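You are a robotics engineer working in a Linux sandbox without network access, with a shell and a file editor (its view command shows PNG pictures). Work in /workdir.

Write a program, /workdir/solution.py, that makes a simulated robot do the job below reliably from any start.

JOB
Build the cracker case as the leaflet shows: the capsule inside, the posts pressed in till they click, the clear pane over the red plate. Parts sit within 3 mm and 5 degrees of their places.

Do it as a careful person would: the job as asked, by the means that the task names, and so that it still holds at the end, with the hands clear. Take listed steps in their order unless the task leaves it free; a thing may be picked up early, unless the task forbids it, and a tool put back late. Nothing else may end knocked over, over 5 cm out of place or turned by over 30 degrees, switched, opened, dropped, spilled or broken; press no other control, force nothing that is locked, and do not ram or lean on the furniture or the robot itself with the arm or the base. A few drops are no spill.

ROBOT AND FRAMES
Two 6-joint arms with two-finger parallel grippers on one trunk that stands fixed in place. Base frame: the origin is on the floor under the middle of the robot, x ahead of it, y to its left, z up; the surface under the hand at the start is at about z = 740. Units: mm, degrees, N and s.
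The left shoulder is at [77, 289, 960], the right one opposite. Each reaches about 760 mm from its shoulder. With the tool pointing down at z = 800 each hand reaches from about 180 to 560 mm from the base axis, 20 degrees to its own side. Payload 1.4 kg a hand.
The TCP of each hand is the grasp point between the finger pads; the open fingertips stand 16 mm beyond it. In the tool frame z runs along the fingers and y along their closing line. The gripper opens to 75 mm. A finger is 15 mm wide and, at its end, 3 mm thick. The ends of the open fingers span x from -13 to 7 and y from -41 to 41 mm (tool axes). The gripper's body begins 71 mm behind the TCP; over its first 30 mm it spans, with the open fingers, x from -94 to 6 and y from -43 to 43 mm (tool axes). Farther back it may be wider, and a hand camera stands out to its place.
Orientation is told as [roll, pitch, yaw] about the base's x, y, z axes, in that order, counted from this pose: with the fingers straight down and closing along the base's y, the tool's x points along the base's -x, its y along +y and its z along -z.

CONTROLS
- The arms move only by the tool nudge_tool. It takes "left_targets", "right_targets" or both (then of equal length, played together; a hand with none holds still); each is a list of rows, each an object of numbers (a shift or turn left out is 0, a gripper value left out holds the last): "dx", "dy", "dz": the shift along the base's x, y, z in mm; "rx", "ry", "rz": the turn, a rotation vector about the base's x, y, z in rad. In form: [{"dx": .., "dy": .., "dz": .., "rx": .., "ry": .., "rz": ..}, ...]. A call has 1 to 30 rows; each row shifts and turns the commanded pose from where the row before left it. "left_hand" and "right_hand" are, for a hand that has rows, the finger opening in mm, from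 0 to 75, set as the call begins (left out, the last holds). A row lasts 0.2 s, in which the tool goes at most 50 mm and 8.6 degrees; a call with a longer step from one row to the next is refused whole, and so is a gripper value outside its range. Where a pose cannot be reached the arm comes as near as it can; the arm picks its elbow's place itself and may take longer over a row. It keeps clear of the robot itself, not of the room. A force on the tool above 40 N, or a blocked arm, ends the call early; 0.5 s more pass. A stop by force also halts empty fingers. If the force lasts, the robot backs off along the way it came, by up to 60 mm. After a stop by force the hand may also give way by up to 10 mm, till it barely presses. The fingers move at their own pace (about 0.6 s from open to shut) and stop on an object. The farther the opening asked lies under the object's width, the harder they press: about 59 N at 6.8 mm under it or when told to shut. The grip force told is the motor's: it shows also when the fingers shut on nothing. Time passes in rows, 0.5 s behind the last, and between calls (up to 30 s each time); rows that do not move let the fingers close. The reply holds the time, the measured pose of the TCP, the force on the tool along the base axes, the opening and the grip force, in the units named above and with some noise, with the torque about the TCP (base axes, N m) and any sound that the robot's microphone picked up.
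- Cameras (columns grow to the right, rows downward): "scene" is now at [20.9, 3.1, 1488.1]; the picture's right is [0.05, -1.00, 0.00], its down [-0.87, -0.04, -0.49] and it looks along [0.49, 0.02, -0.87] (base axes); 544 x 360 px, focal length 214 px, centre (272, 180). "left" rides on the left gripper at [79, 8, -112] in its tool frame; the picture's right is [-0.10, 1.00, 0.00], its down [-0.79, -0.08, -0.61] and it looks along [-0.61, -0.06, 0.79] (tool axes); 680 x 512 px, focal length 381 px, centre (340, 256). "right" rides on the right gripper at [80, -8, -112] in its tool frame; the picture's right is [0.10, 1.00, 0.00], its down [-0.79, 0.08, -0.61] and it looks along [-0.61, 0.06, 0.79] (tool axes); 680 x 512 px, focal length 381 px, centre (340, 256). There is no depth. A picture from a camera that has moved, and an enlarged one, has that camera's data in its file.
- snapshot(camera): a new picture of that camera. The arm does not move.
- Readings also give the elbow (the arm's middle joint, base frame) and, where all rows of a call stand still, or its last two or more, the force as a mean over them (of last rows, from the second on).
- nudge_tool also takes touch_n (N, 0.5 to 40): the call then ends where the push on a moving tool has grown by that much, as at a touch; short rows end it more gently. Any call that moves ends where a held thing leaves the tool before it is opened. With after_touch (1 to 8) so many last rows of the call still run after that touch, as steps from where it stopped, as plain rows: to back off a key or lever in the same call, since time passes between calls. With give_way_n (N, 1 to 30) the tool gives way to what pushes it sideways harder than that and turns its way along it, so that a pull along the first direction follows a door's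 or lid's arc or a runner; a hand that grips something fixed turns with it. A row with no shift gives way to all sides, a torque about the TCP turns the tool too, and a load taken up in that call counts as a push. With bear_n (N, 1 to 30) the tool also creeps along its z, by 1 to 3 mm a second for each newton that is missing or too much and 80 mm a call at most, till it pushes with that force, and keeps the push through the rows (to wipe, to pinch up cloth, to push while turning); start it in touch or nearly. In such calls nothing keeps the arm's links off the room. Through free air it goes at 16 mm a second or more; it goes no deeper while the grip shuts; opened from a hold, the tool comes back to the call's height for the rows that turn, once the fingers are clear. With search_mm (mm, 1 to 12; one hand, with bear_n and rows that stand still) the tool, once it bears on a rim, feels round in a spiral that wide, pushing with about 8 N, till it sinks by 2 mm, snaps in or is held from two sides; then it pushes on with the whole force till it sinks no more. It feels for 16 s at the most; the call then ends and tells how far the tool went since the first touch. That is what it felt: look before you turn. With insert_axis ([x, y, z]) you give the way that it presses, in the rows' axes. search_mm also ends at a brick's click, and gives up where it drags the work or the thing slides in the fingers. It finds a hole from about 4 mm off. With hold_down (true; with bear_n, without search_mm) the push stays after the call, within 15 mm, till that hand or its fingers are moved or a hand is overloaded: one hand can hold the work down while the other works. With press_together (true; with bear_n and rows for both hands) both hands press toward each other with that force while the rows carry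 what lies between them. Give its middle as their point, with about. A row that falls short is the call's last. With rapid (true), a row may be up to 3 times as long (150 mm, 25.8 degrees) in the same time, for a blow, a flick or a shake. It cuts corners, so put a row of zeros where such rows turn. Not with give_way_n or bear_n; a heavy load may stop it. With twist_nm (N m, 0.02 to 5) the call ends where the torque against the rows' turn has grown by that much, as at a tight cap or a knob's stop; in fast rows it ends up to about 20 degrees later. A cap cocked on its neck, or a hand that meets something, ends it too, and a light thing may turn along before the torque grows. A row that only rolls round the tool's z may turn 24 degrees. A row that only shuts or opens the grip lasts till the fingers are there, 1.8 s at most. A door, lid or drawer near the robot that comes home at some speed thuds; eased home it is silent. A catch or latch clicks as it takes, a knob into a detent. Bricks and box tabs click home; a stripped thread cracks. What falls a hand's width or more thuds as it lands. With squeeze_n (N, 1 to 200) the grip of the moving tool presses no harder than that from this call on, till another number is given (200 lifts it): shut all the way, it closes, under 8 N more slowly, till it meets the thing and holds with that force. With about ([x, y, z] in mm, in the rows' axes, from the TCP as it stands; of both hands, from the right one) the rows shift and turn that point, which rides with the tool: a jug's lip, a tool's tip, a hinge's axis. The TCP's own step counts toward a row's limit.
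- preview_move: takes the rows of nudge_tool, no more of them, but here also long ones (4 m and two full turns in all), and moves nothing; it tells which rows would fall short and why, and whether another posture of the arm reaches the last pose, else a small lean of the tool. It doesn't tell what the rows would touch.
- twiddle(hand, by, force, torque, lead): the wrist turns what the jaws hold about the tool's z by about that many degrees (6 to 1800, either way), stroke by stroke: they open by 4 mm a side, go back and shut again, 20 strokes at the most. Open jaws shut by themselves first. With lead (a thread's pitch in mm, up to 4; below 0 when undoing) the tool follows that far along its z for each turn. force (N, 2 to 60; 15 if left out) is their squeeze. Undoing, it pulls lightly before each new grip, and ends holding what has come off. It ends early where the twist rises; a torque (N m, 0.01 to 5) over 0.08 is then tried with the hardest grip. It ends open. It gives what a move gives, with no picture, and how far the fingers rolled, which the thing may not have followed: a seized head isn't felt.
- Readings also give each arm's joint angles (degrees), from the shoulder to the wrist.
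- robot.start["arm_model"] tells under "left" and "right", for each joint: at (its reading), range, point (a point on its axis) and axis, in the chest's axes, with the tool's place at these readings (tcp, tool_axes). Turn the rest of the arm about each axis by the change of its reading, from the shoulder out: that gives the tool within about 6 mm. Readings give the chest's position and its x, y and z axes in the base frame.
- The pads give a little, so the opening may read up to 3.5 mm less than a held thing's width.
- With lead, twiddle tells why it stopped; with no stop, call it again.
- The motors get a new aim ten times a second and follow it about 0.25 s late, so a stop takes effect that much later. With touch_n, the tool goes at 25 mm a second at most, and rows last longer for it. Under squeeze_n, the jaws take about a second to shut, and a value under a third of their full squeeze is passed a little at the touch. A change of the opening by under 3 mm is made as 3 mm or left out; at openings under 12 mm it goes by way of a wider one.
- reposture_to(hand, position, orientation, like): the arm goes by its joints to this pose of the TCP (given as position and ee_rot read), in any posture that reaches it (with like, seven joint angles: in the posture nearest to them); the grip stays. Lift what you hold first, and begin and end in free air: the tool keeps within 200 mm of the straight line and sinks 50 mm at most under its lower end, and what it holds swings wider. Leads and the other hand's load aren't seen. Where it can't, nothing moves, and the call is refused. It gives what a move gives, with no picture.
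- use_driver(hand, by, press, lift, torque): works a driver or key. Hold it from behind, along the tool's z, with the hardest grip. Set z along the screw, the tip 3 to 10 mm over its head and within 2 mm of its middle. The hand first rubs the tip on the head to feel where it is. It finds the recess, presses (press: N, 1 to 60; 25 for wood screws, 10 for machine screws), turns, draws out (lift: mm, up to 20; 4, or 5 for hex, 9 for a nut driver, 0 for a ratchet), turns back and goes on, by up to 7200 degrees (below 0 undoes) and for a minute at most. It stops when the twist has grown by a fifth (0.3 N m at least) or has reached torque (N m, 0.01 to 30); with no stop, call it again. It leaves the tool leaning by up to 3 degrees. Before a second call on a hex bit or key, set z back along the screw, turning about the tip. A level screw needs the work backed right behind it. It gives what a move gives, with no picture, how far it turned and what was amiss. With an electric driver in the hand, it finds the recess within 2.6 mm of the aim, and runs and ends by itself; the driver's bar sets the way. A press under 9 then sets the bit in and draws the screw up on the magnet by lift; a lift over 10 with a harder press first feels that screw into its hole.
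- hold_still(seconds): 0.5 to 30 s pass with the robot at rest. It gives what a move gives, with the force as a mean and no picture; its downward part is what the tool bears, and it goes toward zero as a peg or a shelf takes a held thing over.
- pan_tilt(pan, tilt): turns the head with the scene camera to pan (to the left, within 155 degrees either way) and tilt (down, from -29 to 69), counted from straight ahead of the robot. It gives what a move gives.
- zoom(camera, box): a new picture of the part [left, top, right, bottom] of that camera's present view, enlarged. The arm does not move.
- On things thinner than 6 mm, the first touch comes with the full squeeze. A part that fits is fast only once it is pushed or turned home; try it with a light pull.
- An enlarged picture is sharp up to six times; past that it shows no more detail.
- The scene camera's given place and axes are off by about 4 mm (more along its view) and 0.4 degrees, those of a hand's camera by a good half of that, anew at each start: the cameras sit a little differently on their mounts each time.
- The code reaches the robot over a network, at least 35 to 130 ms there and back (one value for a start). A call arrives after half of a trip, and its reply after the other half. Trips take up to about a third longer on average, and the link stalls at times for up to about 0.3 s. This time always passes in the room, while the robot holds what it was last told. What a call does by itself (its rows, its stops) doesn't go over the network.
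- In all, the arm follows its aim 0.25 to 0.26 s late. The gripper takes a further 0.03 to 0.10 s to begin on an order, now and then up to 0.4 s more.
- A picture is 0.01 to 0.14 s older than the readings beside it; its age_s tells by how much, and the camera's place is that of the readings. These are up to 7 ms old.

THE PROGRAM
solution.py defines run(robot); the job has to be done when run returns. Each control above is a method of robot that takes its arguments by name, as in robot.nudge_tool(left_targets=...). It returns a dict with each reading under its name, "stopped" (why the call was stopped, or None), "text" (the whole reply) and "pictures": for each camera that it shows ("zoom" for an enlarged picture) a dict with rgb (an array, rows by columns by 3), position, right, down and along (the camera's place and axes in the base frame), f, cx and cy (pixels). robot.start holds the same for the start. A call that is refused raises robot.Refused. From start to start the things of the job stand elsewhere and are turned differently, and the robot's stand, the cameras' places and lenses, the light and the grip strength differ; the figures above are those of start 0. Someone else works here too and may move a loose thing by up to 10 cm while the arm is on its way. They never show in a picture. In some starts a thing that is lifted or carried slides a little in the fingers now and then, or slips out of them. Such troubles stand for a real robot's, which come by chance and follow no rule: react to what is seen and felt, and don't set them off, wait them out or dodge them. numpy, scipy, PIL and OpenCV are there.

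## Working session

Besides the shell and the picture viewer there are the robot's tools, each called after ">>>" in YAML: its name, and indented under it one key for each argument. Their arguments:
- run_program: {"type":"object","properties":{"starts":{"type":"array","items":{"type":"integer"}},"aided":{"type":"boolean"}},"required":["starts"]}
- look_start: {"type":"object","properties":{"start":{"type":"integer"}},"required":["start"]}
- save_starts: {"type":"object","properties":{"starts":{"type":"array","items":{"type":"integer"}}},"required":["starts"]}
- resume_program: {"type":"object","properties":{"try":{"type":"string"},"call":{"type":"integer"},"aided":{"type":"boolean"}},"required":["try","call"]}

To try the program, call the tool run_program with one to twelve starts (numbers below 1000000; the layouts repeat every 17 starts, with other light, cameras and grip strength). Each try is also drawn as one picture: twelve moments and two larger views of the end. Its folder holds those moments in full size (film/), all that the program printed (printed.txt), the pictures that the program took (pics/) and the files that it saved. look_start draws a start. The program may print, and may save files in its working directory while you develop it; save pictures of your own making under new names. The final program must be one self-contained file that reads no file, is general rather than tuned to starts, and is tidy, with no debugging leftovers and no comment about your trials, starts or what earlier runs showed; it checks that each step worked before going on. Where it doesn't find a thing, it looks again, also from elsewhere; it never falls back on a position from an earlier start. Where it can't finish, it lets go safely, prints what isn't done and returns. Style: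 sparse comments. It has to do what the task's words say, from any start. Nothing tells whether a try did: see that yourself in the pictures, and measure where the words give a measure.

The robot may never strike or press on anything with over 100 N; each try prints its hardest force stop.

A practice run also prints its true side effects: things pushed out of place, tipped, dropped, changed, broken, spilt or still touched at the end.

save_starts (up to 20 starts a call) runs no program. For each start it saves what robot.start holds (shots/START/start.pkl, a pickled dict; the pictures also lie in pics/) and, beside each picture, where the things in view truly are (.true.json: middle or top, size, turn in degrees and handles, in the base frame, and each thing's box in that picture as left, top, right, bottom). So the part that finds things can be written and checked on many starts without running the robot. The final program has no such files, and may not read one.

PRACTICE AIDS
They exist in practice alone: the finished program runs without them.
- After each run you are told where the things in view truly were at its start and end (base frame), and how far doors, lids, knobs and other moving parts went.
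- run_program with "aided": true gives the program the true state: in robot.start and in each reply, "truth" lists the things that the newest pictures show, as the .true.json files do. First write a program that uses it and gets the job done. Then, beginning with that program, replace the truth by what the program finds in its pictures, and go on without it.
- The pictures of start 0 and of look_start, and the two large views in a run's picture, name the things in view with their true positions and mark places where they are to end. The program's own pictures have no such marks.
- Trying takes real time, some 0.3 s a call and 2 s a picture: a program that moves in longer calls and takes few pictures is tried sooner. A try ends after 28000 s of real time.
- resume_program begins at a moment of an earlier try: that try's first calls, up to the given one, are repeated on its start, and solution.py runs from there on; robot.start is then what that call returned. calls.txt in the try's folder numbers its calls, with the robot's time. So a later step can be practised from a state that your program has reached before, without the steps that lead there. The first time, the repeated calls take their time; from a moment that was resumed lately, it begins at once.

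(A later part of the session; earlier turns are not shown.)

```bash
cd /workdir; cat src/c_arm.py src/d_find.py
```

```text
# ---------------------------------------------------------------- the arms

# Joints: swing, shoulder, elbow, wrist pitch, wrist roll, spin.
RANGE = np.array([(-120, 120), (-60, 116), (22, 172), (-87, 87), (-86, 86), (-117, 117)], float)
AXES = (2, 1, 1, 1, 0, 2)
TOOL = DOWN @ shift(44, 0, 166.3)
STIFFNESS = np.array([1.4, 1.4, 1.4, 0.175, 0.175, 0.175])  # N m a degree
FRICTION = np.array([0.2, 0.6, 0.4, 0.3, 0.25, 0.3])  # degrees of lag
ROW_KEYS = ('dx', 'dy', 'dz', 'rx', 'ry', 'rz')


def links(side, q):
    """The frames after each of the six joints, and the tool's."""
    q = np.moveaxis(np.asarray(q, float), -1, 0)
    steps = (shift(60, 300 * side, 960) @ turn('z', q[0]), shift(20) @ turn('y', q[1]),
             shift(z=264) @ turn('y', q[2] - 90), shift(245, 0, 60) @ turn('y', q[3] - 90),
             shift(z=-74) @ turn('x', q[4]), turn('z', q[5]), TOOL)
    return list(itertools.accumulate(steps, np.matmul))


def joints(side, T):
    """Joint angles for tool poses; out of reach, the elbow's falls below its range."""
    W = T @ inv(TOOL)
    x, y, z = W[..., 0, 3] - 60, W[..., 1, 3] - 300 * side, W[..., 2, 3] - 960
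    swing = np.arctan2(y, x)
    c, s = np.cos(swing)[..., None], np.sin(swing)[..., None]
    out, across = c * W[..., 0, :3] + s * W[..., 1, :3], c * W[..., 1, :3] - s * W[..., 0, :3]
    pitch = np.arctan2(out[..., 2], W[..., 2, 2])
    r, z = np.hypot(x, y) - 20 + 74 * np.sin(pitch), z + 74 * np.cos(pitch)
    upper, fore = 264.0, np.hypot(245, 60)
    cosine = (r * r + z * z - upper ** 2 - fore ** 2) / (2 * upper * fore)
    bend = np.arccos(np.clip(cosine, -1, 1)) - np.maximum(cosine - 1, 0)
    shoulder = np.arctan2(r, z) - np.arctan2(fore * np.sin(bend), upper + fore * np.cos(bend))
    elbow = bend + np.arctan2(60, 245)
    return np.degrees(np.stack([swing, shoulder, elbow, pitch + np.pi - shoulder - elbow,
                                -np.arcsin(np.clip(across[..., 2], -1, 1)),
                                np.arctan2(across[..., 0], across[..., 1])], -1))


def leeway(q):
    return np.minimum(q - RANGE[:, 0], RANGE[:, 1] - q).min(-1)


def moments(frames, point, force):
    """The torque about each joint (N m) of a force (N) at a point."""
    return np.array([F[:3, a] @ np.cross(point - F[:3, 3], force) for F, a in zip(frames, AXES)]) / 1000


def posture(side, q):
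    """The tool's motion for a degree of each joint, in its own axes, and the joints' load by the arm's weight."""
    frames = links(side, q)
    tool = frames[6]
    J = np.array([np.r_[np.radians(np.cross(F[:3, a], tool[:3, 3] - F[:3, 3])) @ tool[:3, :3], F[:3, a] @ tool[:3, :3]]
                  for F, a in zip(frames, AXES)]).T
    load = sum(moments(frames, point, (0, 0, -weight)) * (np.arange(6) < carriers) for point, weight, carriers in
               ((frames[2][:3, 3], 12, 2), (frames[3][:3, 3], 10, 3), (apply(tool, (-35, 0, -100)), 9, 6)))
    return J, load


def camera_pose(picture):
    T = shift(*picture['position'])
    T[:3, :3] = Rotation.from_matrix(np.array([picture[k] for k in ('right', 'down', 'along')]).T).as_matrix()
    return T


class Calibration:
    """How far the tool truly is from its reading: a Gaussian process over the joints' errors."""

    OFFSET = np.array([1.2, 1.2, 1.2, 1.5, 1.2, 1.2])
    SAG = np.array([0, 0.15, 0.25, 0.8, 0.8, 0.8])
    DRIFT = 0.3
    PLAY = np.array([0.15, 0.05, 0.05, 0.1, 0.1, 0.1])
    FIXED = np.array([1.5, 1.5, 2.0, 0.3, 0.3, 0.3])
    NOISE = np.array([0.4, 0.4, 0.4, 0.1, 0.1, 0.1])

    def __init__(self, side):
        self.side, self.samples, self.errors, self.noises = side, [], [], []

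    def kernel(self, A, B):
        (qa, Ja, la), (qb, Jb, lb) = (map(np.array, zip(*samples)) for samples in (A, B))
        near = np.exp(-0.5 * ((qa[:, None] - qb) ** 2).sum(-1) / 30 ** 2)[..., None]
        shared = self.OFFSET ** 2 + self.SAG ** 2 * la[:, None] * lb + self.DRIFT ** 2 * near
        K = np.einsum('aij,abj,bkj->aibk', Ja, shared, Jb) + np.diag(self.FIXED ** 2)[None, :, None]
        return K.reshape(6 * len(A), 6 * len(B))

    def jitter(self, J):
        return J * self.PLAY ** 2 @ J.T + np.diag(self.NOISE ** 2)

    def add(self, q, error, cov):
        J, load = posture(self.side, q)
        self.samples = self.samples[-59:] + [(q, J, load)]
        self.errors = self.errors[-59:] + [error]
        self.noises = self.noises[-59:] + [cov + self.jitter(J)]
        self.inverse = np.linalg.inv(self.kernel(self.samples, self.samples) + block_diag(*self.noises))

    def predict(self, q):
        sample = [(q, *posture(self.side, q))]
        error, cov = np.zeros(6), self.kernel(sample, sample) + self.jitter(sample[0][1])
        if self.samples:
            k = self.kernel(sample, self.samples)
            gain = k @ self.inverse
            error, cov = gain @ np.concatenate(self.errors), cov - gain @ k.T
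        return error, cov


class Arm:
    """One arm: its reading, the pose that it was told (aim), and where its hand truly is."""

    def __init__(self, name, robot):
        self.name, self.side, self.robot = name, 1 if name == 'left' else -1, robot
        self.calibration = Calibration(self.side)
        self.hand, self.held = Node(np.eye(4), name=name + ' hand'), None
        self.jaws = Node(np.eye(4), (0, 1.3, 0, 0.35, 0, 0.35), self.hand, name=name + ' jaws')
        self.anchor, self.rest = np.zeros(6), np.zeros(6)
        self.bias = np.zeros(6)
        self.take(robot.start)
        self.aim, self.opening = self.read.copy(), self.width
        self.camera = Node(inv(self.read) @ camera_pose(robot.start['pictures'][name]), 0, self.hand)

    def take(self, reply):
        read = shift(*reply[self.name + '_position'])
        read[:3, :3] = Rotation.from_euler('xyz', reply[self.name + '_ee_rot'], degrees=True).as_matrix()
        self.reply, self.width = reply, float(reply[self.name + '_gripper_width'])
        self.force = np.array(reply[self.name + '_force'], float)
        self.hand.shape = hand_shape(round(self.width / 2) * 2, self.side)
        self.place(read @ DOWN)

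    def place(self, read):
        self.read, self.q = read, joints(self.side, read)
        self.hand.T = read @ self.error(self.q)
        self.hand.cov = 2 * self.calibration.predict(self.q)[1]

    def error(self, q):
        near = np.exp(-0.5 * ((q - self.anchor) ** 2).sum() / 20 ** 2)
        return exp6(self.calibration.predict(q)[0] + near * self.rest)

    def learn(self):
        """Takes the hand's pose, as a fit has left it, for the truth."""
        error = log6(inv(self.read) @ self.hand.T)
        self.calibration.add(self.q, error, self.hand.cov)
        self.anchor, self.rest = self.q, error - self.calibration.predict(self.q)[0]

    def reading_for(self, pose):
        """The joint readings at which the hand truly has this pose."""
        q = joints(self.side, pose)
        for _ in range(3):
            q = joints(self.side, pose @ inv(self.error(np.clip(q, *RANGE.T))))
        return q

    @property
    def load(self):
        """The held part's pose in the hand."""
        return self.jaws.T @ self.held.T

    @property
    def told(self):
        return joints(self.side, self.aim)

    def play(self, qs, opening=None, **options):
        """Tells the arm these joint angles, a row each."""
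        if opening is not None:
            self.opening = options[self.name + '_hand'] = float(round(np.clip(opening, 0, 75), 1))
        poses = links(self.side, np.clip(qs, *RANGE.T))[6]
        rows, aim = [], self.aim
        for goal in poses:
            distance, angle = apart(aim, goal)
            for pose in between(aim, goal, int(max(distance / 45, angle / 8)) + 1):
                step = np.round(pose[:3, 3] - aim[:3, 3], 1)
                spin = np.round(Rotation.from_matrix(pose[:3, :3] @ aim[:3, :3].T).as_rotvec(), 3)
                aim = aim.copy()
                aim[:3, 3] += step
                aim[:3, :3] = Rotation.from_rotvec(spin).as_matrix() @ aim[:3, :3]
                rows.append((dict(zip(ROW_KEYS, map(float, np.r_[step, spin]))), aim))
        for k in range(0, len(rows), 30):
            batch, aims = zip(*rows[k:k + 30])
            self.take(self.robot.nudge_tool(**{self.name + '_targets': list(batch)}, **options))
            self.aim = aims[-1]
            if self.reply['stopped']:
                self.resync()
                return False
        return True

    def resync(self):
        """Makes the aim known again after the robot has changed it by itself."""
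        self.aim = self.read.copy()
        try:
            self.take(self.robot.reposture_to(hand=self.name, position=list(self.reply[self.name + '_position']),
                                              orientation=list(self.reply[self.name + '_ee_rot']),
                                              like=list(self.reply[self.name + '_joint angles'])))
        except self.robot.Refused:
            pass

    def sweep(self, path, pace=5.0, **options):
        """Follows a path of joint angles from the present aim, easing in and out."""
        path = np.vstack([self.told, path])
        length = np.r_[0, np.cumsum(np.abs(np.diff(path, axis=0) * (1, 1, 1, 0.8, 0.8, 0.7)).max(1) + 1e-6)]
        count = int(length[-1] / pace * 1.3) + 3
        t = np.arange(1, count + 1) / count
        s = length[-1] * (t - np.sin(2 * np.pi * t) / (4 * np.pi))
        return self.play(np.array([np.interp(s, length, column) for column in path.T]).T, **options)

    def grip(self, opening, rows=4, **options):
        return self.play([self.told] * rows, opening, **options)

    def lead(self, motion):
        """How far the aim has to lie beyond the joints for them to make this motion against their friction."""
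        share = np.clip(np.abs(motion) / 0.3 - 0.25, 0, 1)
        now = np.clip(self.told - self.q - self.bias, -FRICTION, FRICTION)
        return self.bias + share * FRICTION * np.sign(motion) + (1 - share) * now

    def note_lag(self, motion, weight):
        self.bias += weight * (np.abs(motion) > 0.9) * np.clip(self.told - self.q - self.lead(motion), -0.8, 0.8)

    def push(self, q, point, force, torque=(0, 0, 0)):
        """The lead of the aim that makes the hand bear on a point with a force (N) and a torque (N m)."""
        frames = links(self.side, q)
        return (moments(frames, point, force) + [F[:3, a] @ torque for F, a in zip(frames, AXES)]) / STIFFNESS

    def path_to(self, pose, step):
        goal = links(self.side, self.reading_for(pose))[6]
        distance, angle = apart(self.read, goal)
        return joints(self.side, between(self.read, goal, int(max(distance, angle * 4) / step) + 2))

    def line(self, pose, step=6.0, free=True, **options):
        """Moves the hand straight to a pose, in rows of that many mm."""
        path, start = self.path_to(pose, step), self.q
        done = self.play(path + self.lead(path[-1] - start), **options)
        if done and free:
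            self.note_lag(self.q - start, 0.3)
        return done

    def settle(self, pose, near=1.5, tries=2):
        """Corrects the aim till the hand is that near a pose."""
        for _ in range(tries):
            distance, angle = apart(self.hand.pose, pose)
            if distance < near and angle < near * 0.6:
                break
            self.line(pose)

    def approach(self, pose):
        """Backs off and comes down to a pose, each joint always from the same side, so that friction and play repeat."""
        goal = self.reading_for(pose)
        down = goal - joints(self.side, raised(links(self.side, goal)[6], 10))
        way = np.where(down > -0.2, 1, -1)
        back = goal - down - way * np.maximum(1.0 - down * way, 0)
        count = int(np.abs(back - self.q).max() / 2) + 2
        start = np.linspace(self.told, back + self.bias - FRICTION * way, count + 1)[1:]
        path = goal - down * np.array([1, 0.6, 0.25, 0, 0])[:, None] + self.lead(way)
        if self.play(np.vstack([start, path])):
            self.note_lag(way, 0.7)


# ---------------------------------------------------------------- finding things on the table

class Chart:
    """A view of the whole table, as maps of its paints on level planes."""

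    CELL = 3.0
    X, Y = np.arange(60, 960, CELL), np.arange(-640, 680, CELL)

    def __init__(self, view):
        self.view, self.maps = view, {}
        middle = view.project(spots(range(320, 660, 8), range(-300, 300, 8), TABLE))
        column, row = middle[view.inside(middle)].astype(int).T
        self.shades = view.shades - np.median(view.shades[row, column], axis=0)

    def level(self, image, z):
        pixels = self.view.project(spots(self.X, self.Y, z)).reshape(len(self.X), len(self.Y), 2)
        return cv2.remap(image, pixels.astype(np.float32), None, cv2.INTER_LINEAR)

    def map(self, paint, z):
        if (paint, z) not in self.maps:
            off = (((self.shades - COLOURS[paint]) / SPREADS[paint]) ** 2).sum(-1)
            self.maps[paint, z] = self.level((1 / (1 + off ** 2)).astype(np.float32), z)
        return self.maps[paint, z]

    def search(self, base, bodies, near=None, reach=np.inf):
        """The pose of base in which the marks of the bodies that go with it match best, and how well."""
        marks = [(apply(inv(base.pose) @ body.pose, points), paint, weight / len(points))
                 for body in bodies for points, paint, weight in body.shape.marks]
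        full = sum(weight * len(points) for points, _, weight in marks if weight > 0)
        pad, z = 45, base.at[2]
        X, Y = self.X[pad:-pad], self.Y[pad:-pad]
        away = 0 if near is None else np.hypot(X[:, None] - near[0], Y - near[1]) > reach
        best = -np.inf, base.pose
        for yaw in range(0, 360, 5):
            score = np.zeros((len(X), len(Y)), np.float32)
            for points, paint, weight in marks:
                for x, y, height in apply(turn('z', yaw), points):
                    i, j = (pad + int(np.clip(round(v / self.CELL), -pad, pad)) for v in (x, y))
                    score += np.float32(weight / full) * self.map(paint, round(z + height))[i:i + len(X), j:j + len(Y)]
            score = cv2.blur(score, (2, 2)) - 9 * away
            i, j = np.unravel_index(score.argmax(), score.shape)
            if score[i, j] > best[0]:
                best = float(score[i, j]), flat(X[i] - self.CELL / 2, Y[j] - self.CELL / 2, z, yaw)
        return best

    def front_edge(self):
        """The x of the table's near edge."""
        middle = np.abs(self.Y + 100) < 220
        wood = np.median(self.map('wood', TABLE)[:, middle], axis=1)
        light = np.median(self.level(self.shades[..., 0].copy(), TABLE)[:, middle], axis=1)
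        rows = np.flatnonzero((self.X > 150) & (self.X < 400))
        steps = [(light[i:i + 2].mean() - light[i - 2:i].mean()) * wood[i:i + 10].mean() for i in rows]
        return self.X[rows[np.argmax(steps)]]

    def papers(self):
        """Boxes (pose, half sizes) round the leaflets that stand at the back and the card that lies flat."""
        white = cv2.morphologyEx((self.map('white', TABLE) > 0.3).astype(np.uint8), cv2.MORPH_OPEN, np.ones((3, 3)))
        white = cv2.morphologyEx(white, cv2.MORPH_CLOSE, np.ones((5, 5)))
        white = cv2.morphologyEx(white, cv2.MORPH_OPEN, np.ones((5, 5)))
        count, labels = cv2.connectedComponents(white)
        boxes = []
        for k in range(1, count):
            i, j = np.nonzero(labels == k)
            x, y = self.X[i], self.Y[j]
            if len(i) < 1200 or np.median(x) < 250:
                continue
            if np.median(x) < 620:
                boxes.append((shift((x.min() + x.max()) / 2, (y.min() + y.max()) / 2, TABLE), (np.ptp(x) / 2, np.ptp(y) / 2, 2)))
                continue
            feet = np.array([(x[j == c].min(), self.Y[c]) for c in np.unique(j)])
            before = self.map('wood', TABLE)[[i[j == c].min() - 6 for c in np.unique(j)], np.unique(j)]
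            if np.mean(before > 0.4) < 0.5:
                continue
            yaw = max(range(-20, 21), key=lambda a: np.histogram(feet @ turn('z', a)[:2, 0], np.arange(300, 1100, 6))[0].max())
            along, across = (feet @ turn('z', yaw)[:2, :2]).T
            counts, bins = np.histogram(along, np.arange(300, 1100, 6))
            foot = bins[counts.argmax()]
            across = across[np.abs(along - foot) < 60]
            pose = turn('z', yaw) @ shift(foot, (across.min() + across.max()) / 2, TABLE) @ turn('y', 8) @ shift(100)
            boxes.append((pose, (100, np.ptp(across) / 2 + 10, 280)))
        return boxes
```

```bash
cd /workdir; cat src/e_plan.py src/f_bench.py
```

```text
# ---------------------------------------------------------------- planning

STAND = shift(-20, 0, 846), (180, 400, 47)
TABLE_TOP = shift(500, 0, TABLE - 200), (2000, 2000, 200)


@functools.cache
def hand_balls(opening, side):
    """Balls (x, y, z, radius) that fill a gripper, in its tool frame."""
    balls = [(x, s * (opening / 2 + r), z, r) for s in (-1, 1) for z, r, back, count in
             ((14.5, 1.5, -8, 3), (5, 2.5, -17, 4), (-5, 3.3, -26, 4), (-14, 4, -33, 5), (-28, 9, -43, 4), (-44, 14, -54, 3))
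             for x in np.linspace(back, 7 - r, count)]
    balls += [(x, y, -70, 21) for x in (-74, -43, -12) for y in (-32, 0, 32)]
    balls += [(-44, 0, -110, 36), (-44, 0, -166, 42), (20, 8 * side, -123, 12), (50, 8 * side, -123, 12), (86, 8 * side, -121, 21)]
    return np.array(balls, float)


@functools.cache
def outline(shape):
    """Balls without size along the edges of a shape's bounds."""
    points = []
    for low, high in shape.bounds:
        corners = np.array(list(itertools.product(*zip(low, high))))
        for a, b in itertools.combinations(corners, 2):
            if (a != b).sum() == 1:
                points += list(np.linspace(a, b, int(np.abs(a - b).max() / 16) + 2))
    points = np.array(points)
    points = points[np.unique(np.round(points / 6), axis=0, return_index=True)[1]]
    return np.c_[points, np.zeros(len(points))]


def carried(T, balls):
    points = apply(T, balls[:, :3])
    return np.concatenate([points, np.broadcast_to(balls[:, 3:], points.shape[:-1] + (1,))], -1)


def arm_balls(side, q, opening, load=()):
    """Balls that fill an arm; load lists (pose in the hand, shape) of what it holds."""
    frames = links(side, q)
    upper = np.array([(0, 0, z, 48) for z in (130, 200, 264)], float)
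    fore = np.array([(x, 0, 60, 46) for x in (10, 70, 130, 190, 245)], float)
    return np.concatenate([carried(frames[1], upper), carried(frames[2], fore), carried(frames[6], hand_balls(opening, side))]
                          + [carried(frames[6] @ T, outline(shape)) for T, shape in load], -2)


class Obstacles:
    """Boxes, given as (pose, half sizes), and balls."""

    def __init__(self, boxes, balls=()):
        self.boxes = [(inv(T).astype(np.float32), np.float32(half)) for T, half in boxes]
        self.balls = np.array([b for b in balls if b[3] > 8 or b[3] < 2], np.float32).reshape(-1, 4)

    def clearance(self, balls, enough=40.0):
        """The least gap of each set of balls (..., n, 4)."""
        points, radii = balls[..., :3].reshape(-1, 3).astype(np.float32), balls[..., 3].ravel()
        gap = np.full(len(points), enough)
        for T, half in self.boxes:
            centre, extent = -T[:3, 3] @ T[:3, :3], half @ np.abs(T[:3, :3]) + enough
            near = np.flatnonzero(points[:, 2] - radii < centre[2] + extent[2])
            near = near[(np.abs(points[near, :2] - centre[:2]) < extent[:2] + radii[near, None]).all(1)]
            d = np.abs(points[near] @ T[:3, :3].T + T[:3, 3]) - half
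            d = np.linalg.norm(np.maximum(d, 0), axis=1) + np.minimum(d.max(1), 0)
            gap[near] = np.minimum(gap[near], d - radii[near])
        if len(self.balls):
            low, high = self.balls[:, :3].min(0) - 150, self.balls[:, :3].max(0) + 150
            near = np.flatnonzero(((points > low) & (points < high)).all(1))
            d = (cdist(points[near], self.balls[:, :3]) - self.balls[:, 3]).min(1, initial=1e3) - radii[near]
            gap[near] = np.minimum(gap[near], d - 15)
        return gap.reshape(balls.shape[:-1]).min(-1)


def boxes_of(body, pose=None):
    pose = body.pose if pose is None else pose
    return [(pose @ shift(*(low + high) / 2), (high - low) / 2) for low, high in body.shape.bounds]


def strain(q):
    """Grows toward the joints' limits, and is infinite near and past them."""
    room = np.minimum(q - RANGE[:, 0], RANGE[:, 1] - q)
    return np.where(room.min(-1) > 4, 3 * np.exp(-np.maximum(room, 0) / 9).sum(-1), np.inf)


def crowding(gap, least=2.0):
    return np.where(gap > least, 3 * np.exp(-np.maximum(gap, 0) / 7), np.inf)


def find_route(start, goal, clearance):
    """Joint angles to pass on the way from start to goal, with as much room as can be had."""
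    rng = np.random.default_rng(1)
    ends = clearance(np.array([start, goal]))

    def judge(vias):
        path = np.concatenate([np.broadcast_to(start, (len(vias), 1, 6)), vias, np.broadcast_to(goal, (len(vias), 1, 6))], 1)
        steps = np.diff(path, axis=1)
        q = (path[:, :-1, None] + steps[:, :, None] * np.linspace(0, 1, count)[:, None]).reshape(len(vias), -1, 6)
        to_ends = np.abs(q[:, :, None] - (start, goal)).max(-1)
        wanted = np.minimum((np.minimum(ends, 28) + 1.2 * to_ends).min(-1), 28)
        gap = clearance(q)
        short = np.maximum(wanted - gap, 0)
        safe = (gap > np.minimum(0.6 * wanted, wanted - 2)).all(1)
        return np.linalg.norm(steps, axis=2).sum(1) + (short ** 2).mean(1) * 6 + short.max(1) * 6 + 300 * ~safe, short.max(1), safe

    count = int(np.abs(goal - start).max() / 8) + 6
    best = np.linspace(start, goal, 5)[None, 1:-1]
    cost, short, safe = (a[0] for a in judge(best))
    for attempt, spread in enumerate((0, 14, 10, 7, 5, 3, 2) * 4):
        if short < 3 or (safe and attempt and attempt % 7 == 0):
            break
        if spread:
            tries = best + rng.normal(size=(24, 3, 6)) * spread * (rng.random((24, 3, 1)) < 0.6) * rng.random((24, 1, 1))
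        else:
            shares = np.sort(rng.random((48, 3, 1)), 1)
            shares[:24, 0], shares[12:36, 2] = 0, 1
            back, fold = rng.random((48, 1, 1)) * 45 * rng.uniform(0.5, 1, (48, 3, 1)), rng.uniform(-0.4, 1.1, (48, 1, 1))
            tries = start + shares * (goal - start) + back * (np.array([0, -1, 0, 1, 0, 0]) + fold * (0, 0, 1, -1, 0, 0))
            tries += rng.normal(size=tries.shape) * attempt * 0.7
        tries = np.clip(tries, RANGE[:, 0] + 2, RANGE[:, 1] - 2)
        costs, shorts, safes = judge(tries)
        k = costs.argmin()
        if costs[k] < cost:
            best, cost, short, safe = tries[k:k + 1], costs[k], shorts[k], safes[k]
    if not safe:
        raise Failed('there is no free way for the arm')
    return np.vstack([best[0], goal])


class Kind:
    """How a kind of part is taken and put in.

    grasps are tool poses in the part's frame, each with its cost; turns are the yaws that leave the
    part the same; lift frees it from where it stands; entry is the height over its place at which it is lined up.
    """

    def __init__(self, grasps, costs, turns, width, opening, lift, entry):
        self.grasps, self.costs, self.turns = grasps, costs, turn('z', np.array(turns, float))
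        self.width, self.opening, self.lift, self.entry = width, opening, lift, entry


def kinds():
    quarters = range(0, 360, 90)
    yaw, tilt = grid(range(0, 360, 20), range(0, 60, 10))
    capsule = Kind(shift(z=29) @ pointing(yaw, tilt), (tilt / 35) ** 2, range(0, 360, 20), 41, 66, 36, 17)
    yaw, tilt = grid(quarters, range(-4, 50, 8))
    post = Kind(shift(z=POST_HEIGHT - 12) @ pointing(yaw, tilt), ((tilt - 12) / 20) ** 2, quarters, 20, 44, 44, TENON + 10)
    yaw, tilt, x = grid((0, 180), range(-24, 60, 8), (0, -14, -28))
    pane = Kind(turn('z', yaw) @ shift(x, 0, PANE - 13) @ pointing(0, tilt), (tilt / 30) ** 2 + (x / 25) ** 2,
                (0, 180), 3, 24, 42, POST_HEIGHT + 10)
    yaw, tilt, x, y = grid(quarters, range(0, 50, 10), (0, -20), (-68, 68))
    frame = Kind(turn('z', yaw) @ shift(x, y, 23) @ pointing(0, tilt), (tilt / 30) ** 2 + (x / 25) ** 2, quarters, 36, 62, 36, 20)
    yaw, tilt = grid(range(0, 360, 15), range(0, 64, 8))
    lid = Kind(shift(z=32) @ pointing(yaw, tilt), (tilt / 35) ** 2, quarters, 22, 50, 38, 16)
    return {CAPSULE: capsule, POST: post, BLUE_PANE: pane, CLEAR_PANE: pane, FRAME: frame, LID: lid}


KINDS = kinds()
CAPSULE_PLACE = shift()
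POST_PLACES = [flat(0, 0, 0, yaw) @ shift(SOCKET, SOCKET) for yaw in range(0, 360, 90)]
PANE_PLACES = [flat(0, 0, 0, yaw) @ shift(0, -SOCKET) for yaw in range(0, 360, 90)]
FRAME_PLACE = shift(z=POST_HEIGHT - SKIRT)
LID_PLACE = raised(FRAME_PLACE, 20 - PLUG)


def taking_costs(side, kind, pose):
    """The strain of each grasp on a part at this pose (..., 4, 4)."""
    tool = pose[..., None, :, :] @ kind.grasps
    return kind.costs + 0.5 * (strain(joints(side, tool)) + strain(joints(side, raised(tool, kind.lift))))


def putting_costs(side, kind, place, grasps):
    """The strain of each turn and grasp for a place (..., 4, 4)."""
    tool = (place[..., None, :, :] @ kind.turns)[..., None, :, :] @ grasps
    return 0.5 * strain(joints(side, tool)) + strain(joints(side, raised(tool, kind.entry + 12)))


def ring_grasps():
    yaw, tilt = grid(range(0, 360, 15), range(0, 32, 8))
    return shift(z=5 * np.sin(np.radians(tilt))) @ pointing(yaw, tilt) @ shift(-2, 0, -16), (tilt / 14) ** 2


def slides(shape, start, goals, obstacles):
    """The least gap that a shape keeps while it slides from start to each goal, beyond its first moves."""
    balls = outline(shape)
    balls = balls[balls[:, 2] == balls[:, 2].min()] + (0, 0, 1, 0)
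    step = inv(start) @ goals
    yaws = np.degrees(np.arctan2(step[:, 1, 0], step[:, 0, 0]))
    gaps = [obstacles.clearance(carried(start @ flat(step[:, 0, 3] * t, step[:, 1, 3] * t, 0, yaws * t), balls))
            for t in np.linspace(0, 1, 7)]
    return np.min(gaps[1:], 0), gaps[-1], gaps[0]


def tall(boxes):
    return Obstacles([(T, (*half[:2], half[2] + 60)) for T, half in boxes])


def rack_place(rack, panes, boxes, edge):
    """Where the pane holder is best drawn to, a little nearer, so that an arm reaches all its panes."""
    pull, yaw = grid(np.linspace(-38, 38, 9), np.linspace(-20, 20, 9))
    goals = rack.pose @ flat(0, pull, 0, yaw)
    cost = 1.2 * (np.abs(pull) + np.abs(yaw) > 0) + np.abs(pull) / 60 + np.abs(yaw) / 20
    for pane in panes:
        best = np.min([taking_costs(side, KINDS[pane.shape], goals @ pane.T).min(-1) for side in (1, -1)], 0)
        cost += np.minimum(best, 30) + np.clip(best - 1.5, 0, 30)
    on_way, _, now = slides(rack.shape, rack.pose, goals, tall(boxes))
    return goals[np.argmin(cost + 100 * ((on_way < np.minimum(now, 8)) | (goals[:, 0, 3] < edge + 110)))]


def work_place(plinth, jobs, boxes, edge):
    """Where the plinth is best slid to. jobs lists (kind, poses of its parts, places on the plinth)."""
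    start = plinth.pose
    x, y, yaw = grid(np.arange(edge + 85, 600, 14), start[1, 3] + np.arange(-196, 197, 14), range(-45, 46, 9))
    goals = np.concatenate([start[None], flat(x, y, start[2, 3], yaw_of(start) + yaw)])
    cost = np.r_[0, 1.5 + np.hypot(x - start[0, 3], y - start[1, 3]) / 150 + np.abs(yaw) / 60]
    keep = (apply(goals, square(78, 0, 1))[..., 0].min(1) > edge) | (cost == 0)
    keep &= tall(boxes).clearance(carried(goals, np.array([(0, 0, 0, 90.0)]))) > 0
    keep[0] = True
    goals, cost = goals[keep], cost[keep]
    on_way, there, now = slides(plinth.shape, start, goals, tall(boxes))
    keep = ((on_way > np.minimum(now - 1, 7)) & (there > 7)) | (cost == 0)
    goals, cost = goals[keep], (cost + crowding(there + 4, -99))[keep]
    grasps, tilts = ring_grasps()
    slide = np.min([(tilts + strain(joints(side, raised(start @ grasps, 30))) + strain(joints(side, goals[:, None] @ grasps))).min(1)
                    for side in (1, -1)], 0)
    cost[1:] += 0.5 * slide[1:]
    for kind, poses, places in jobs:
        pairs = np.full((len(goals), len(poses), len(places)), 30.0)
        for side in (1, -1):
            taking = np.array([taking_costs(side, kind, pose) for pose in poses])
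            use = np.argsort(taking.min(0))[:60]
            use = use[np.isfinite(taking.min(0)[use])]
            for k, place in enumerate(places if len(use) else ()):
                putting = putting_costs(side, kind, goals @ place, kind.grasps[use]).min(1)
                pairs[:, :, k] = np.minimum(pairs[:, :, k], (putting[:, None] + taking[:, use]).min(-1))
        pairs += np.maximum(pairs - 3, 0)
        cost += np.min([pairs[:, range(len(poses)), order].sum(1) for order in itertools.permutations(range(len(places)))], 0)
    return goals[cost.argmin()]


# ---------------------------------------------------------------- looking and moving

STANDING = (0.4, 0.4, 0.1, 0.03, 0.03, 0.15)
PUSHED = (2.5, 2.5, 0.1, 0.05, 0.05, 1.2)
SLID = (1.2, 0, 1.2, 0, 1.2, 0)
FOUND = (6, 6, 0.3, 0.05, 0.05, 3.5)


class Moved(Failed):
    """Something isn't where it was."""


class Bench:
    """The table, the things on it, and the ways to look at them and move about them."""

    def __init__(self, robot):
        self.robot = robot
        self.arms = Arm('left', robot), Arm('right', robot)
        self.lenses = {name: dict(picture) for name, picture in robot.start['pictures'].items()}
        self.head, self.edge = Node(np.eye(4)), 0.0
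        self.fixtures = [STAND, (shift(500, 0, TABLE), (300, 600, 160))]
        self.plinth = Node(shift(z=TABLE + PLINTH_HEIGHT), shape=PLINTH, name='the plinth')
        self.capsule, self.frame, self.lid, self.holder, self.rack = (
            Node(shift(z=TABLE), shape=shape, name=name) for shape, name in
            ((CAPSULE, 'the capsule'), (FRAME, 'the top frame'), (LID, 'the lid'), (POST_HOLDER, 'the post holder'),
             (PANE_HOLDER, 'the pane holder')))
        self.posts = [Node(shift(x, 0, 22), (0.3, 0.3, 0.3, 0.5, 0.5, 1.5), self.holder, POST, 'a post') for x in POST_SLOTS]
        self.panes = [Node(shift(0, y, 10), (1.5, 0.4, 0.2, 1, 0.05, 0.4), self.rack, shape, name) for y, (shape, name) in
                      zip(PANE_SLOTS, [(BLUE_PANE, 'a blue pane'), (CLEAR_PANE, 'the clear pane')] + [(BLUE_PANE, 'a blue pane')] * 2)]
        self.things = []

    def other(self, arm):
        return self.arms[arm is self.arms[0]]

    def group(self, base):
        return [thing for thing in self.things if base in thing.chain()]

    @property
    def bases(self):
        return [thing for thing in self.things if thing.parent is None]

    @property
    def standing(self):
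        return [thing for thing in self.things if thing.chain()[-1] in self.bases]

    # -- looking

    def picture(self, arm=None, points=None, margin=12):
        """A picture from a hand's camera or the head's, enlarged on the points."""
        name, camera = (arm.name, arm.camera) if arm else ('scene', self.head)
        lens, picture = View(self.lenses[name], camera), None
        if points is not None:
            pixels = np.clip(lens.project(points), 0, lens.size)
            half = lens.size / 2 * max(((np.ptp(pixels, axis=0) + 2 * margin) / lens.size).max(), 1 / 6)
            if half[0] < 0.42 * lens.size[0]:
                middle = np.clip((pixels.min(0) + pixels.max(0)) / 2, half, lens.size - half)
                window = [int(v) for v in np.r_[middle - half, middle + half]]
                picture = self.robot.zoom(camera=name, box=window)['pictures']['zoom']
        if picture is None:
            picture = self.robot.snapshot(camera=name)['pictures'][name]
        if arm:
            arm.place(camera_pose(picture) @ inv(arm.camera.T))
        return View(picture, camera)

    def match(self, views, arms, search, slack):
        """Fits the hands and all things to the views, after the things in search are loosened by slack."""
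        for base in self.bases:
            base.loosen(STANDING)
        for thing in self.things:
            if thing.parent:
                thing.loosen((0.08, 0.05))
        for thing in search:
            if thing.parent:
                thing.loosen(np.multiply(SLID, slack), inv(thing.T))
            else:
                thing.loosen(np.multiply(PUSHED, slack))
        self.head.loosen((0.1, 0.01))
        rough = [([view], self.standing, view.camera.parent) for view in views if view.camera.parent]
        rough += [(views, self.group(thing), thing) for thing in search]
        rough += [([view for view in views if view.camera is arm.camera], [arm.held], arm.jaws) for arm in arms if arm.held]
        nodes = self.things + [arm.hand for arm in arms] + [arm.jaws for arm in arms if arm.held]
        nodes += [self.head] * any(view.camera is self.head for view in views)
        return fit(views, self.things, self.things + [arm.hand for arm in self.arms], nodes, rough)

    def look(self, subjects, cameras, points=None, search=(), least=0.45):
        """Measures the subjects with these cameras (arms, or None for the head's); keeps nothing if they don't match."""
        views = [self.picture(arm, points) for arm in cameras]
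        arms = [arm for arm in self.arms if arm.held or arm in cameras]
        nodes = self.things + [node for arm in self.arms for node in (arm.hand, arm.jaws)] + [self.head]

        def state():
            return [(node.T, node.cov) for node in nodes]

        def restore(saved):
            for node, (T, cov) in zip(nodes, saved):
                node.T, node.cov = T, cov

        before, outcomes = state(), []
        for slack in (1, 3.5)[:1 + bool(search)]:
            restore(before)
            match = self.match(views, arms, search, slack)
            shares = [match.share(thing) for thing in subjects]
            outcomes.append((sum(shares) - 0.01 * slack, shares, match, state()))
            if min(shares) > 0.76:
                break
        _, shares, match, after = max(outcomes, key=lambda outcome: outcome[0])
        if min(shares) < least:
            restore(before)
            raise Moved(subjects[np.argmin(shares)].name + ' is not seen where it was')
        restore(after)
        for arm in arms:
            if match.share(camera=arm.camera) > 0.4 or arm.held in subjects:
                arm.learn()
        return match

    def corners(self, things):
        return np.vstack([apply(thing.pose, outline(thing.shape)[:, :3]) for thing in things])

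    def survey(self):
        """Finds all that stands on the table with the head's camera, from another angle if need be."""
        for arm in self.arms:
            self.park(arm)
        first = not self.things
        things = self.things or [self.plinth, self.capsule, self.frame, self.lid, self.holder, self.rack] + self.posts + self.panes
        for pan, tilt in ((0, 56), (12, 50), (-12, 62)):
            if first or pan:
                self.robot.pan_tilt(pan=pan, tilt=tilt)
                self.lenses['scene'] = self.robot.snapshot(camera='scene')['pictures']['scene']
                self.head.put(camera_pose(self.lenses['scene']), (4, 0.4))
            chart = Chart(self.picture(None, box((170, 900), (-470, 470), (TABLE, TABLE + 20))))
            found = {}
            for base in things:
                marked = [thing for thing in things if base in thing.chain() and thing.shape.marks]
                if base.parent is None and marked:
                    found[base] = chart.search(base, marked, None if first else base.at, 160)
            missing = [base for base, (score, _) in found.items() if score < 0.35]
            if not missing:
                break
        else:
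            raise Failed(missing[0].name + ' is not found')
        for base, (_, pose) in found.items():
            base.put(pose, FOUND)
        if first:
            self.things, self.edge = things, chart.front_edge()
            self.fixtures = [STAND, TABLE_TOP] + chart.papers()
        order = sorted(found, key=lambda base: base.at[1])
        batches = [order[k:k + 2] for k in range(0, len(order), 2)]
        views = [self.picture(None, self.corners([t for base in batch for t in self.group(base)]), 5) for batch in batches]
        rough = [([view], self.group(base), base) for view, batch in zip(views, batches) for base in batch]
        fit(views, self.things, self.things + [arm.hand for arm in self.arms], self.things + [self.head], rough)
        for base in found:
            base.loosen((0.7, 0.7, 0.2, 0.05, 0.05, 0.3))

    # -- moving

    def boxes(self, *but):
        return [b for thing in self.standing if thing not in but for b in boxes_of(thing)]

    def balls(self, arm, q, opening=None):
        load = [(arm.load, arm.held.shape)] if arm.held else []
        return arm_balls(arm.side, q, round(arm.width if opening is None else opening), load)

    def obstacles(self, arm, *but):
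        other = self.other(arm)
        return Obstacles(self.fixtures + self.boxes(*but), self.balls(other, joints(other.side, other.hand.pose)))

    def travel(self, arm, pose, opening=None):
        """Takes the hand round all obstacles to a pose."""
        obstacles = self.obstacles(arm)
        start, goal = joints(arm.side, arm.hand.pose), joints(arm.side, pose)
        if leeway(goal) < -3:
            raise Failed('a place is out of reach')
        wide = max(arm.width, opening or 0)
        route = find_route(start, goal, lambda q: obstacles.clearance(self.balls(arm, q, wide)))
        if not arm.sweep([arm.reading_for(T) for T in links(arm.side, route)[6]], 5.0 if arm.held else 6.5, opening=opening):
            raise Moved('the arm was stopped on its way')

    def park(self, arm):
        q = np.array([50 * arm.side, -8, 100, 80, 0, 0.0])
        if np.abs(arm.q - q).max() > 10:
            self.travel(arm, links(arm.side, q)[6])

    def watch(self, worker, pose, working):
        """The cameras for a task at a pose: the worker's, and the other arm's, brought to look along the pose's y.

        working lists poses of the worker's hand to keep clear of. If the other arm can't, the head's camera stands in.
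        """
        arm = self.other(worker)
        yaw, tilt, distance = grid(range(0, 360, 15), (26, 38, 50), (230, 280, 340))
        tools = pointing(yaw, tilt)
        sight = apply(tools, [(-0.31, 0, 0.95)])[:, 0]
        tools[:, :3, 3] = pose[:3, 3] - sight * distance[:, None] - apply(tools, [arm.camera.T[:3, 3]])[:, 0]
        q = joints(arm.side, tools)
        busy = self.balls(worker, joints(worker.side, np.array(working))).reshape(-1, 4)
        room = Obstacles(self.fixtures + self.boxes(), busy).clearance(self.balls(arm, q), 70.0)
        cost = strain(q) + crowding(room - 25) + 3 * (sight @ pose[:3, 0]) ** 2 + distance / 200 + np.abs(q - arm.q).max(1) / 150
        say('watch', cost.min(), yaw[cost.argmin()], tilt[cost.argmin()], distance[cost.argmin()], room[cost.argmin()])
        if not np.isfinite(cost.min()):
            return [worker, None]
        self.travel(arm, tools[cost.argmin()])
        return [worker, arm]

    def ways(self, part, places):
        """For each place: the cost, arm, grasp and turned place that move a part there with least strain and most room."""
        kind, best = KINDS[part.shape], [(np.inf, None, None, None)] * len(places)
        around_part = Obstacles(self.fixtures + self.boxes(part))
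        for arm in self.arms:
            def room(tool, opening):
                return crowding(around_part.clearance(arm_balls(arm.side, joints(arm.side, tool), opening)))
            taking = taking_costs(arm.side, kind, part.pose)
            use = np.flatnonzero(np.isfinite(taking))
            if not len(use):
                continue
            taking = taking[use] + room(part.pose @ kind.grasps[use], kind.opening)
            for n, place in enumerate(places):
                cost = taking + putting_costs(arm.side, kind, self.plinth.pose @ place, kind.grasps[use])
                turns, grasps = np.unravel_index(np.argsort(cost, axis=None)[:60], cost.shape)
                turned, grasps, cost = place @ kind.turns[turns], kind.grasps[use][grasps], cost[turns, grasps]
                cost = cost + room(self.plinth.pose @ turned @ grasps, kind.width + 12)
                k = cost.argmin()
                if cost[k] < best[n][0]:
                    best[n] = cost[k], arm, grasps[k], turned[k]
        return best

    def choose(self, parts, places):
        """The part to move next, with its arm, grasp and place, so that the others can follow."""
        ways = [self.ways(part, places) for part in parts]
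        costs = np.minimum([[way[0] for way in row] for row in ways], 40)
        order = min(itertools.permutations(range(len(places))), key=lambda order: costs[range(len(parts)), order].sum())
        k = costs[range(len(parts)), order].argmin()
        say('choose', costs.ravel(), order, k)
        if not np.isfinite(ways[k][order[k]][0]):
            raise Failed(parts[k].name + ' is out of reach')
        return parts[k], *ways[k][order[k]][1:]
```

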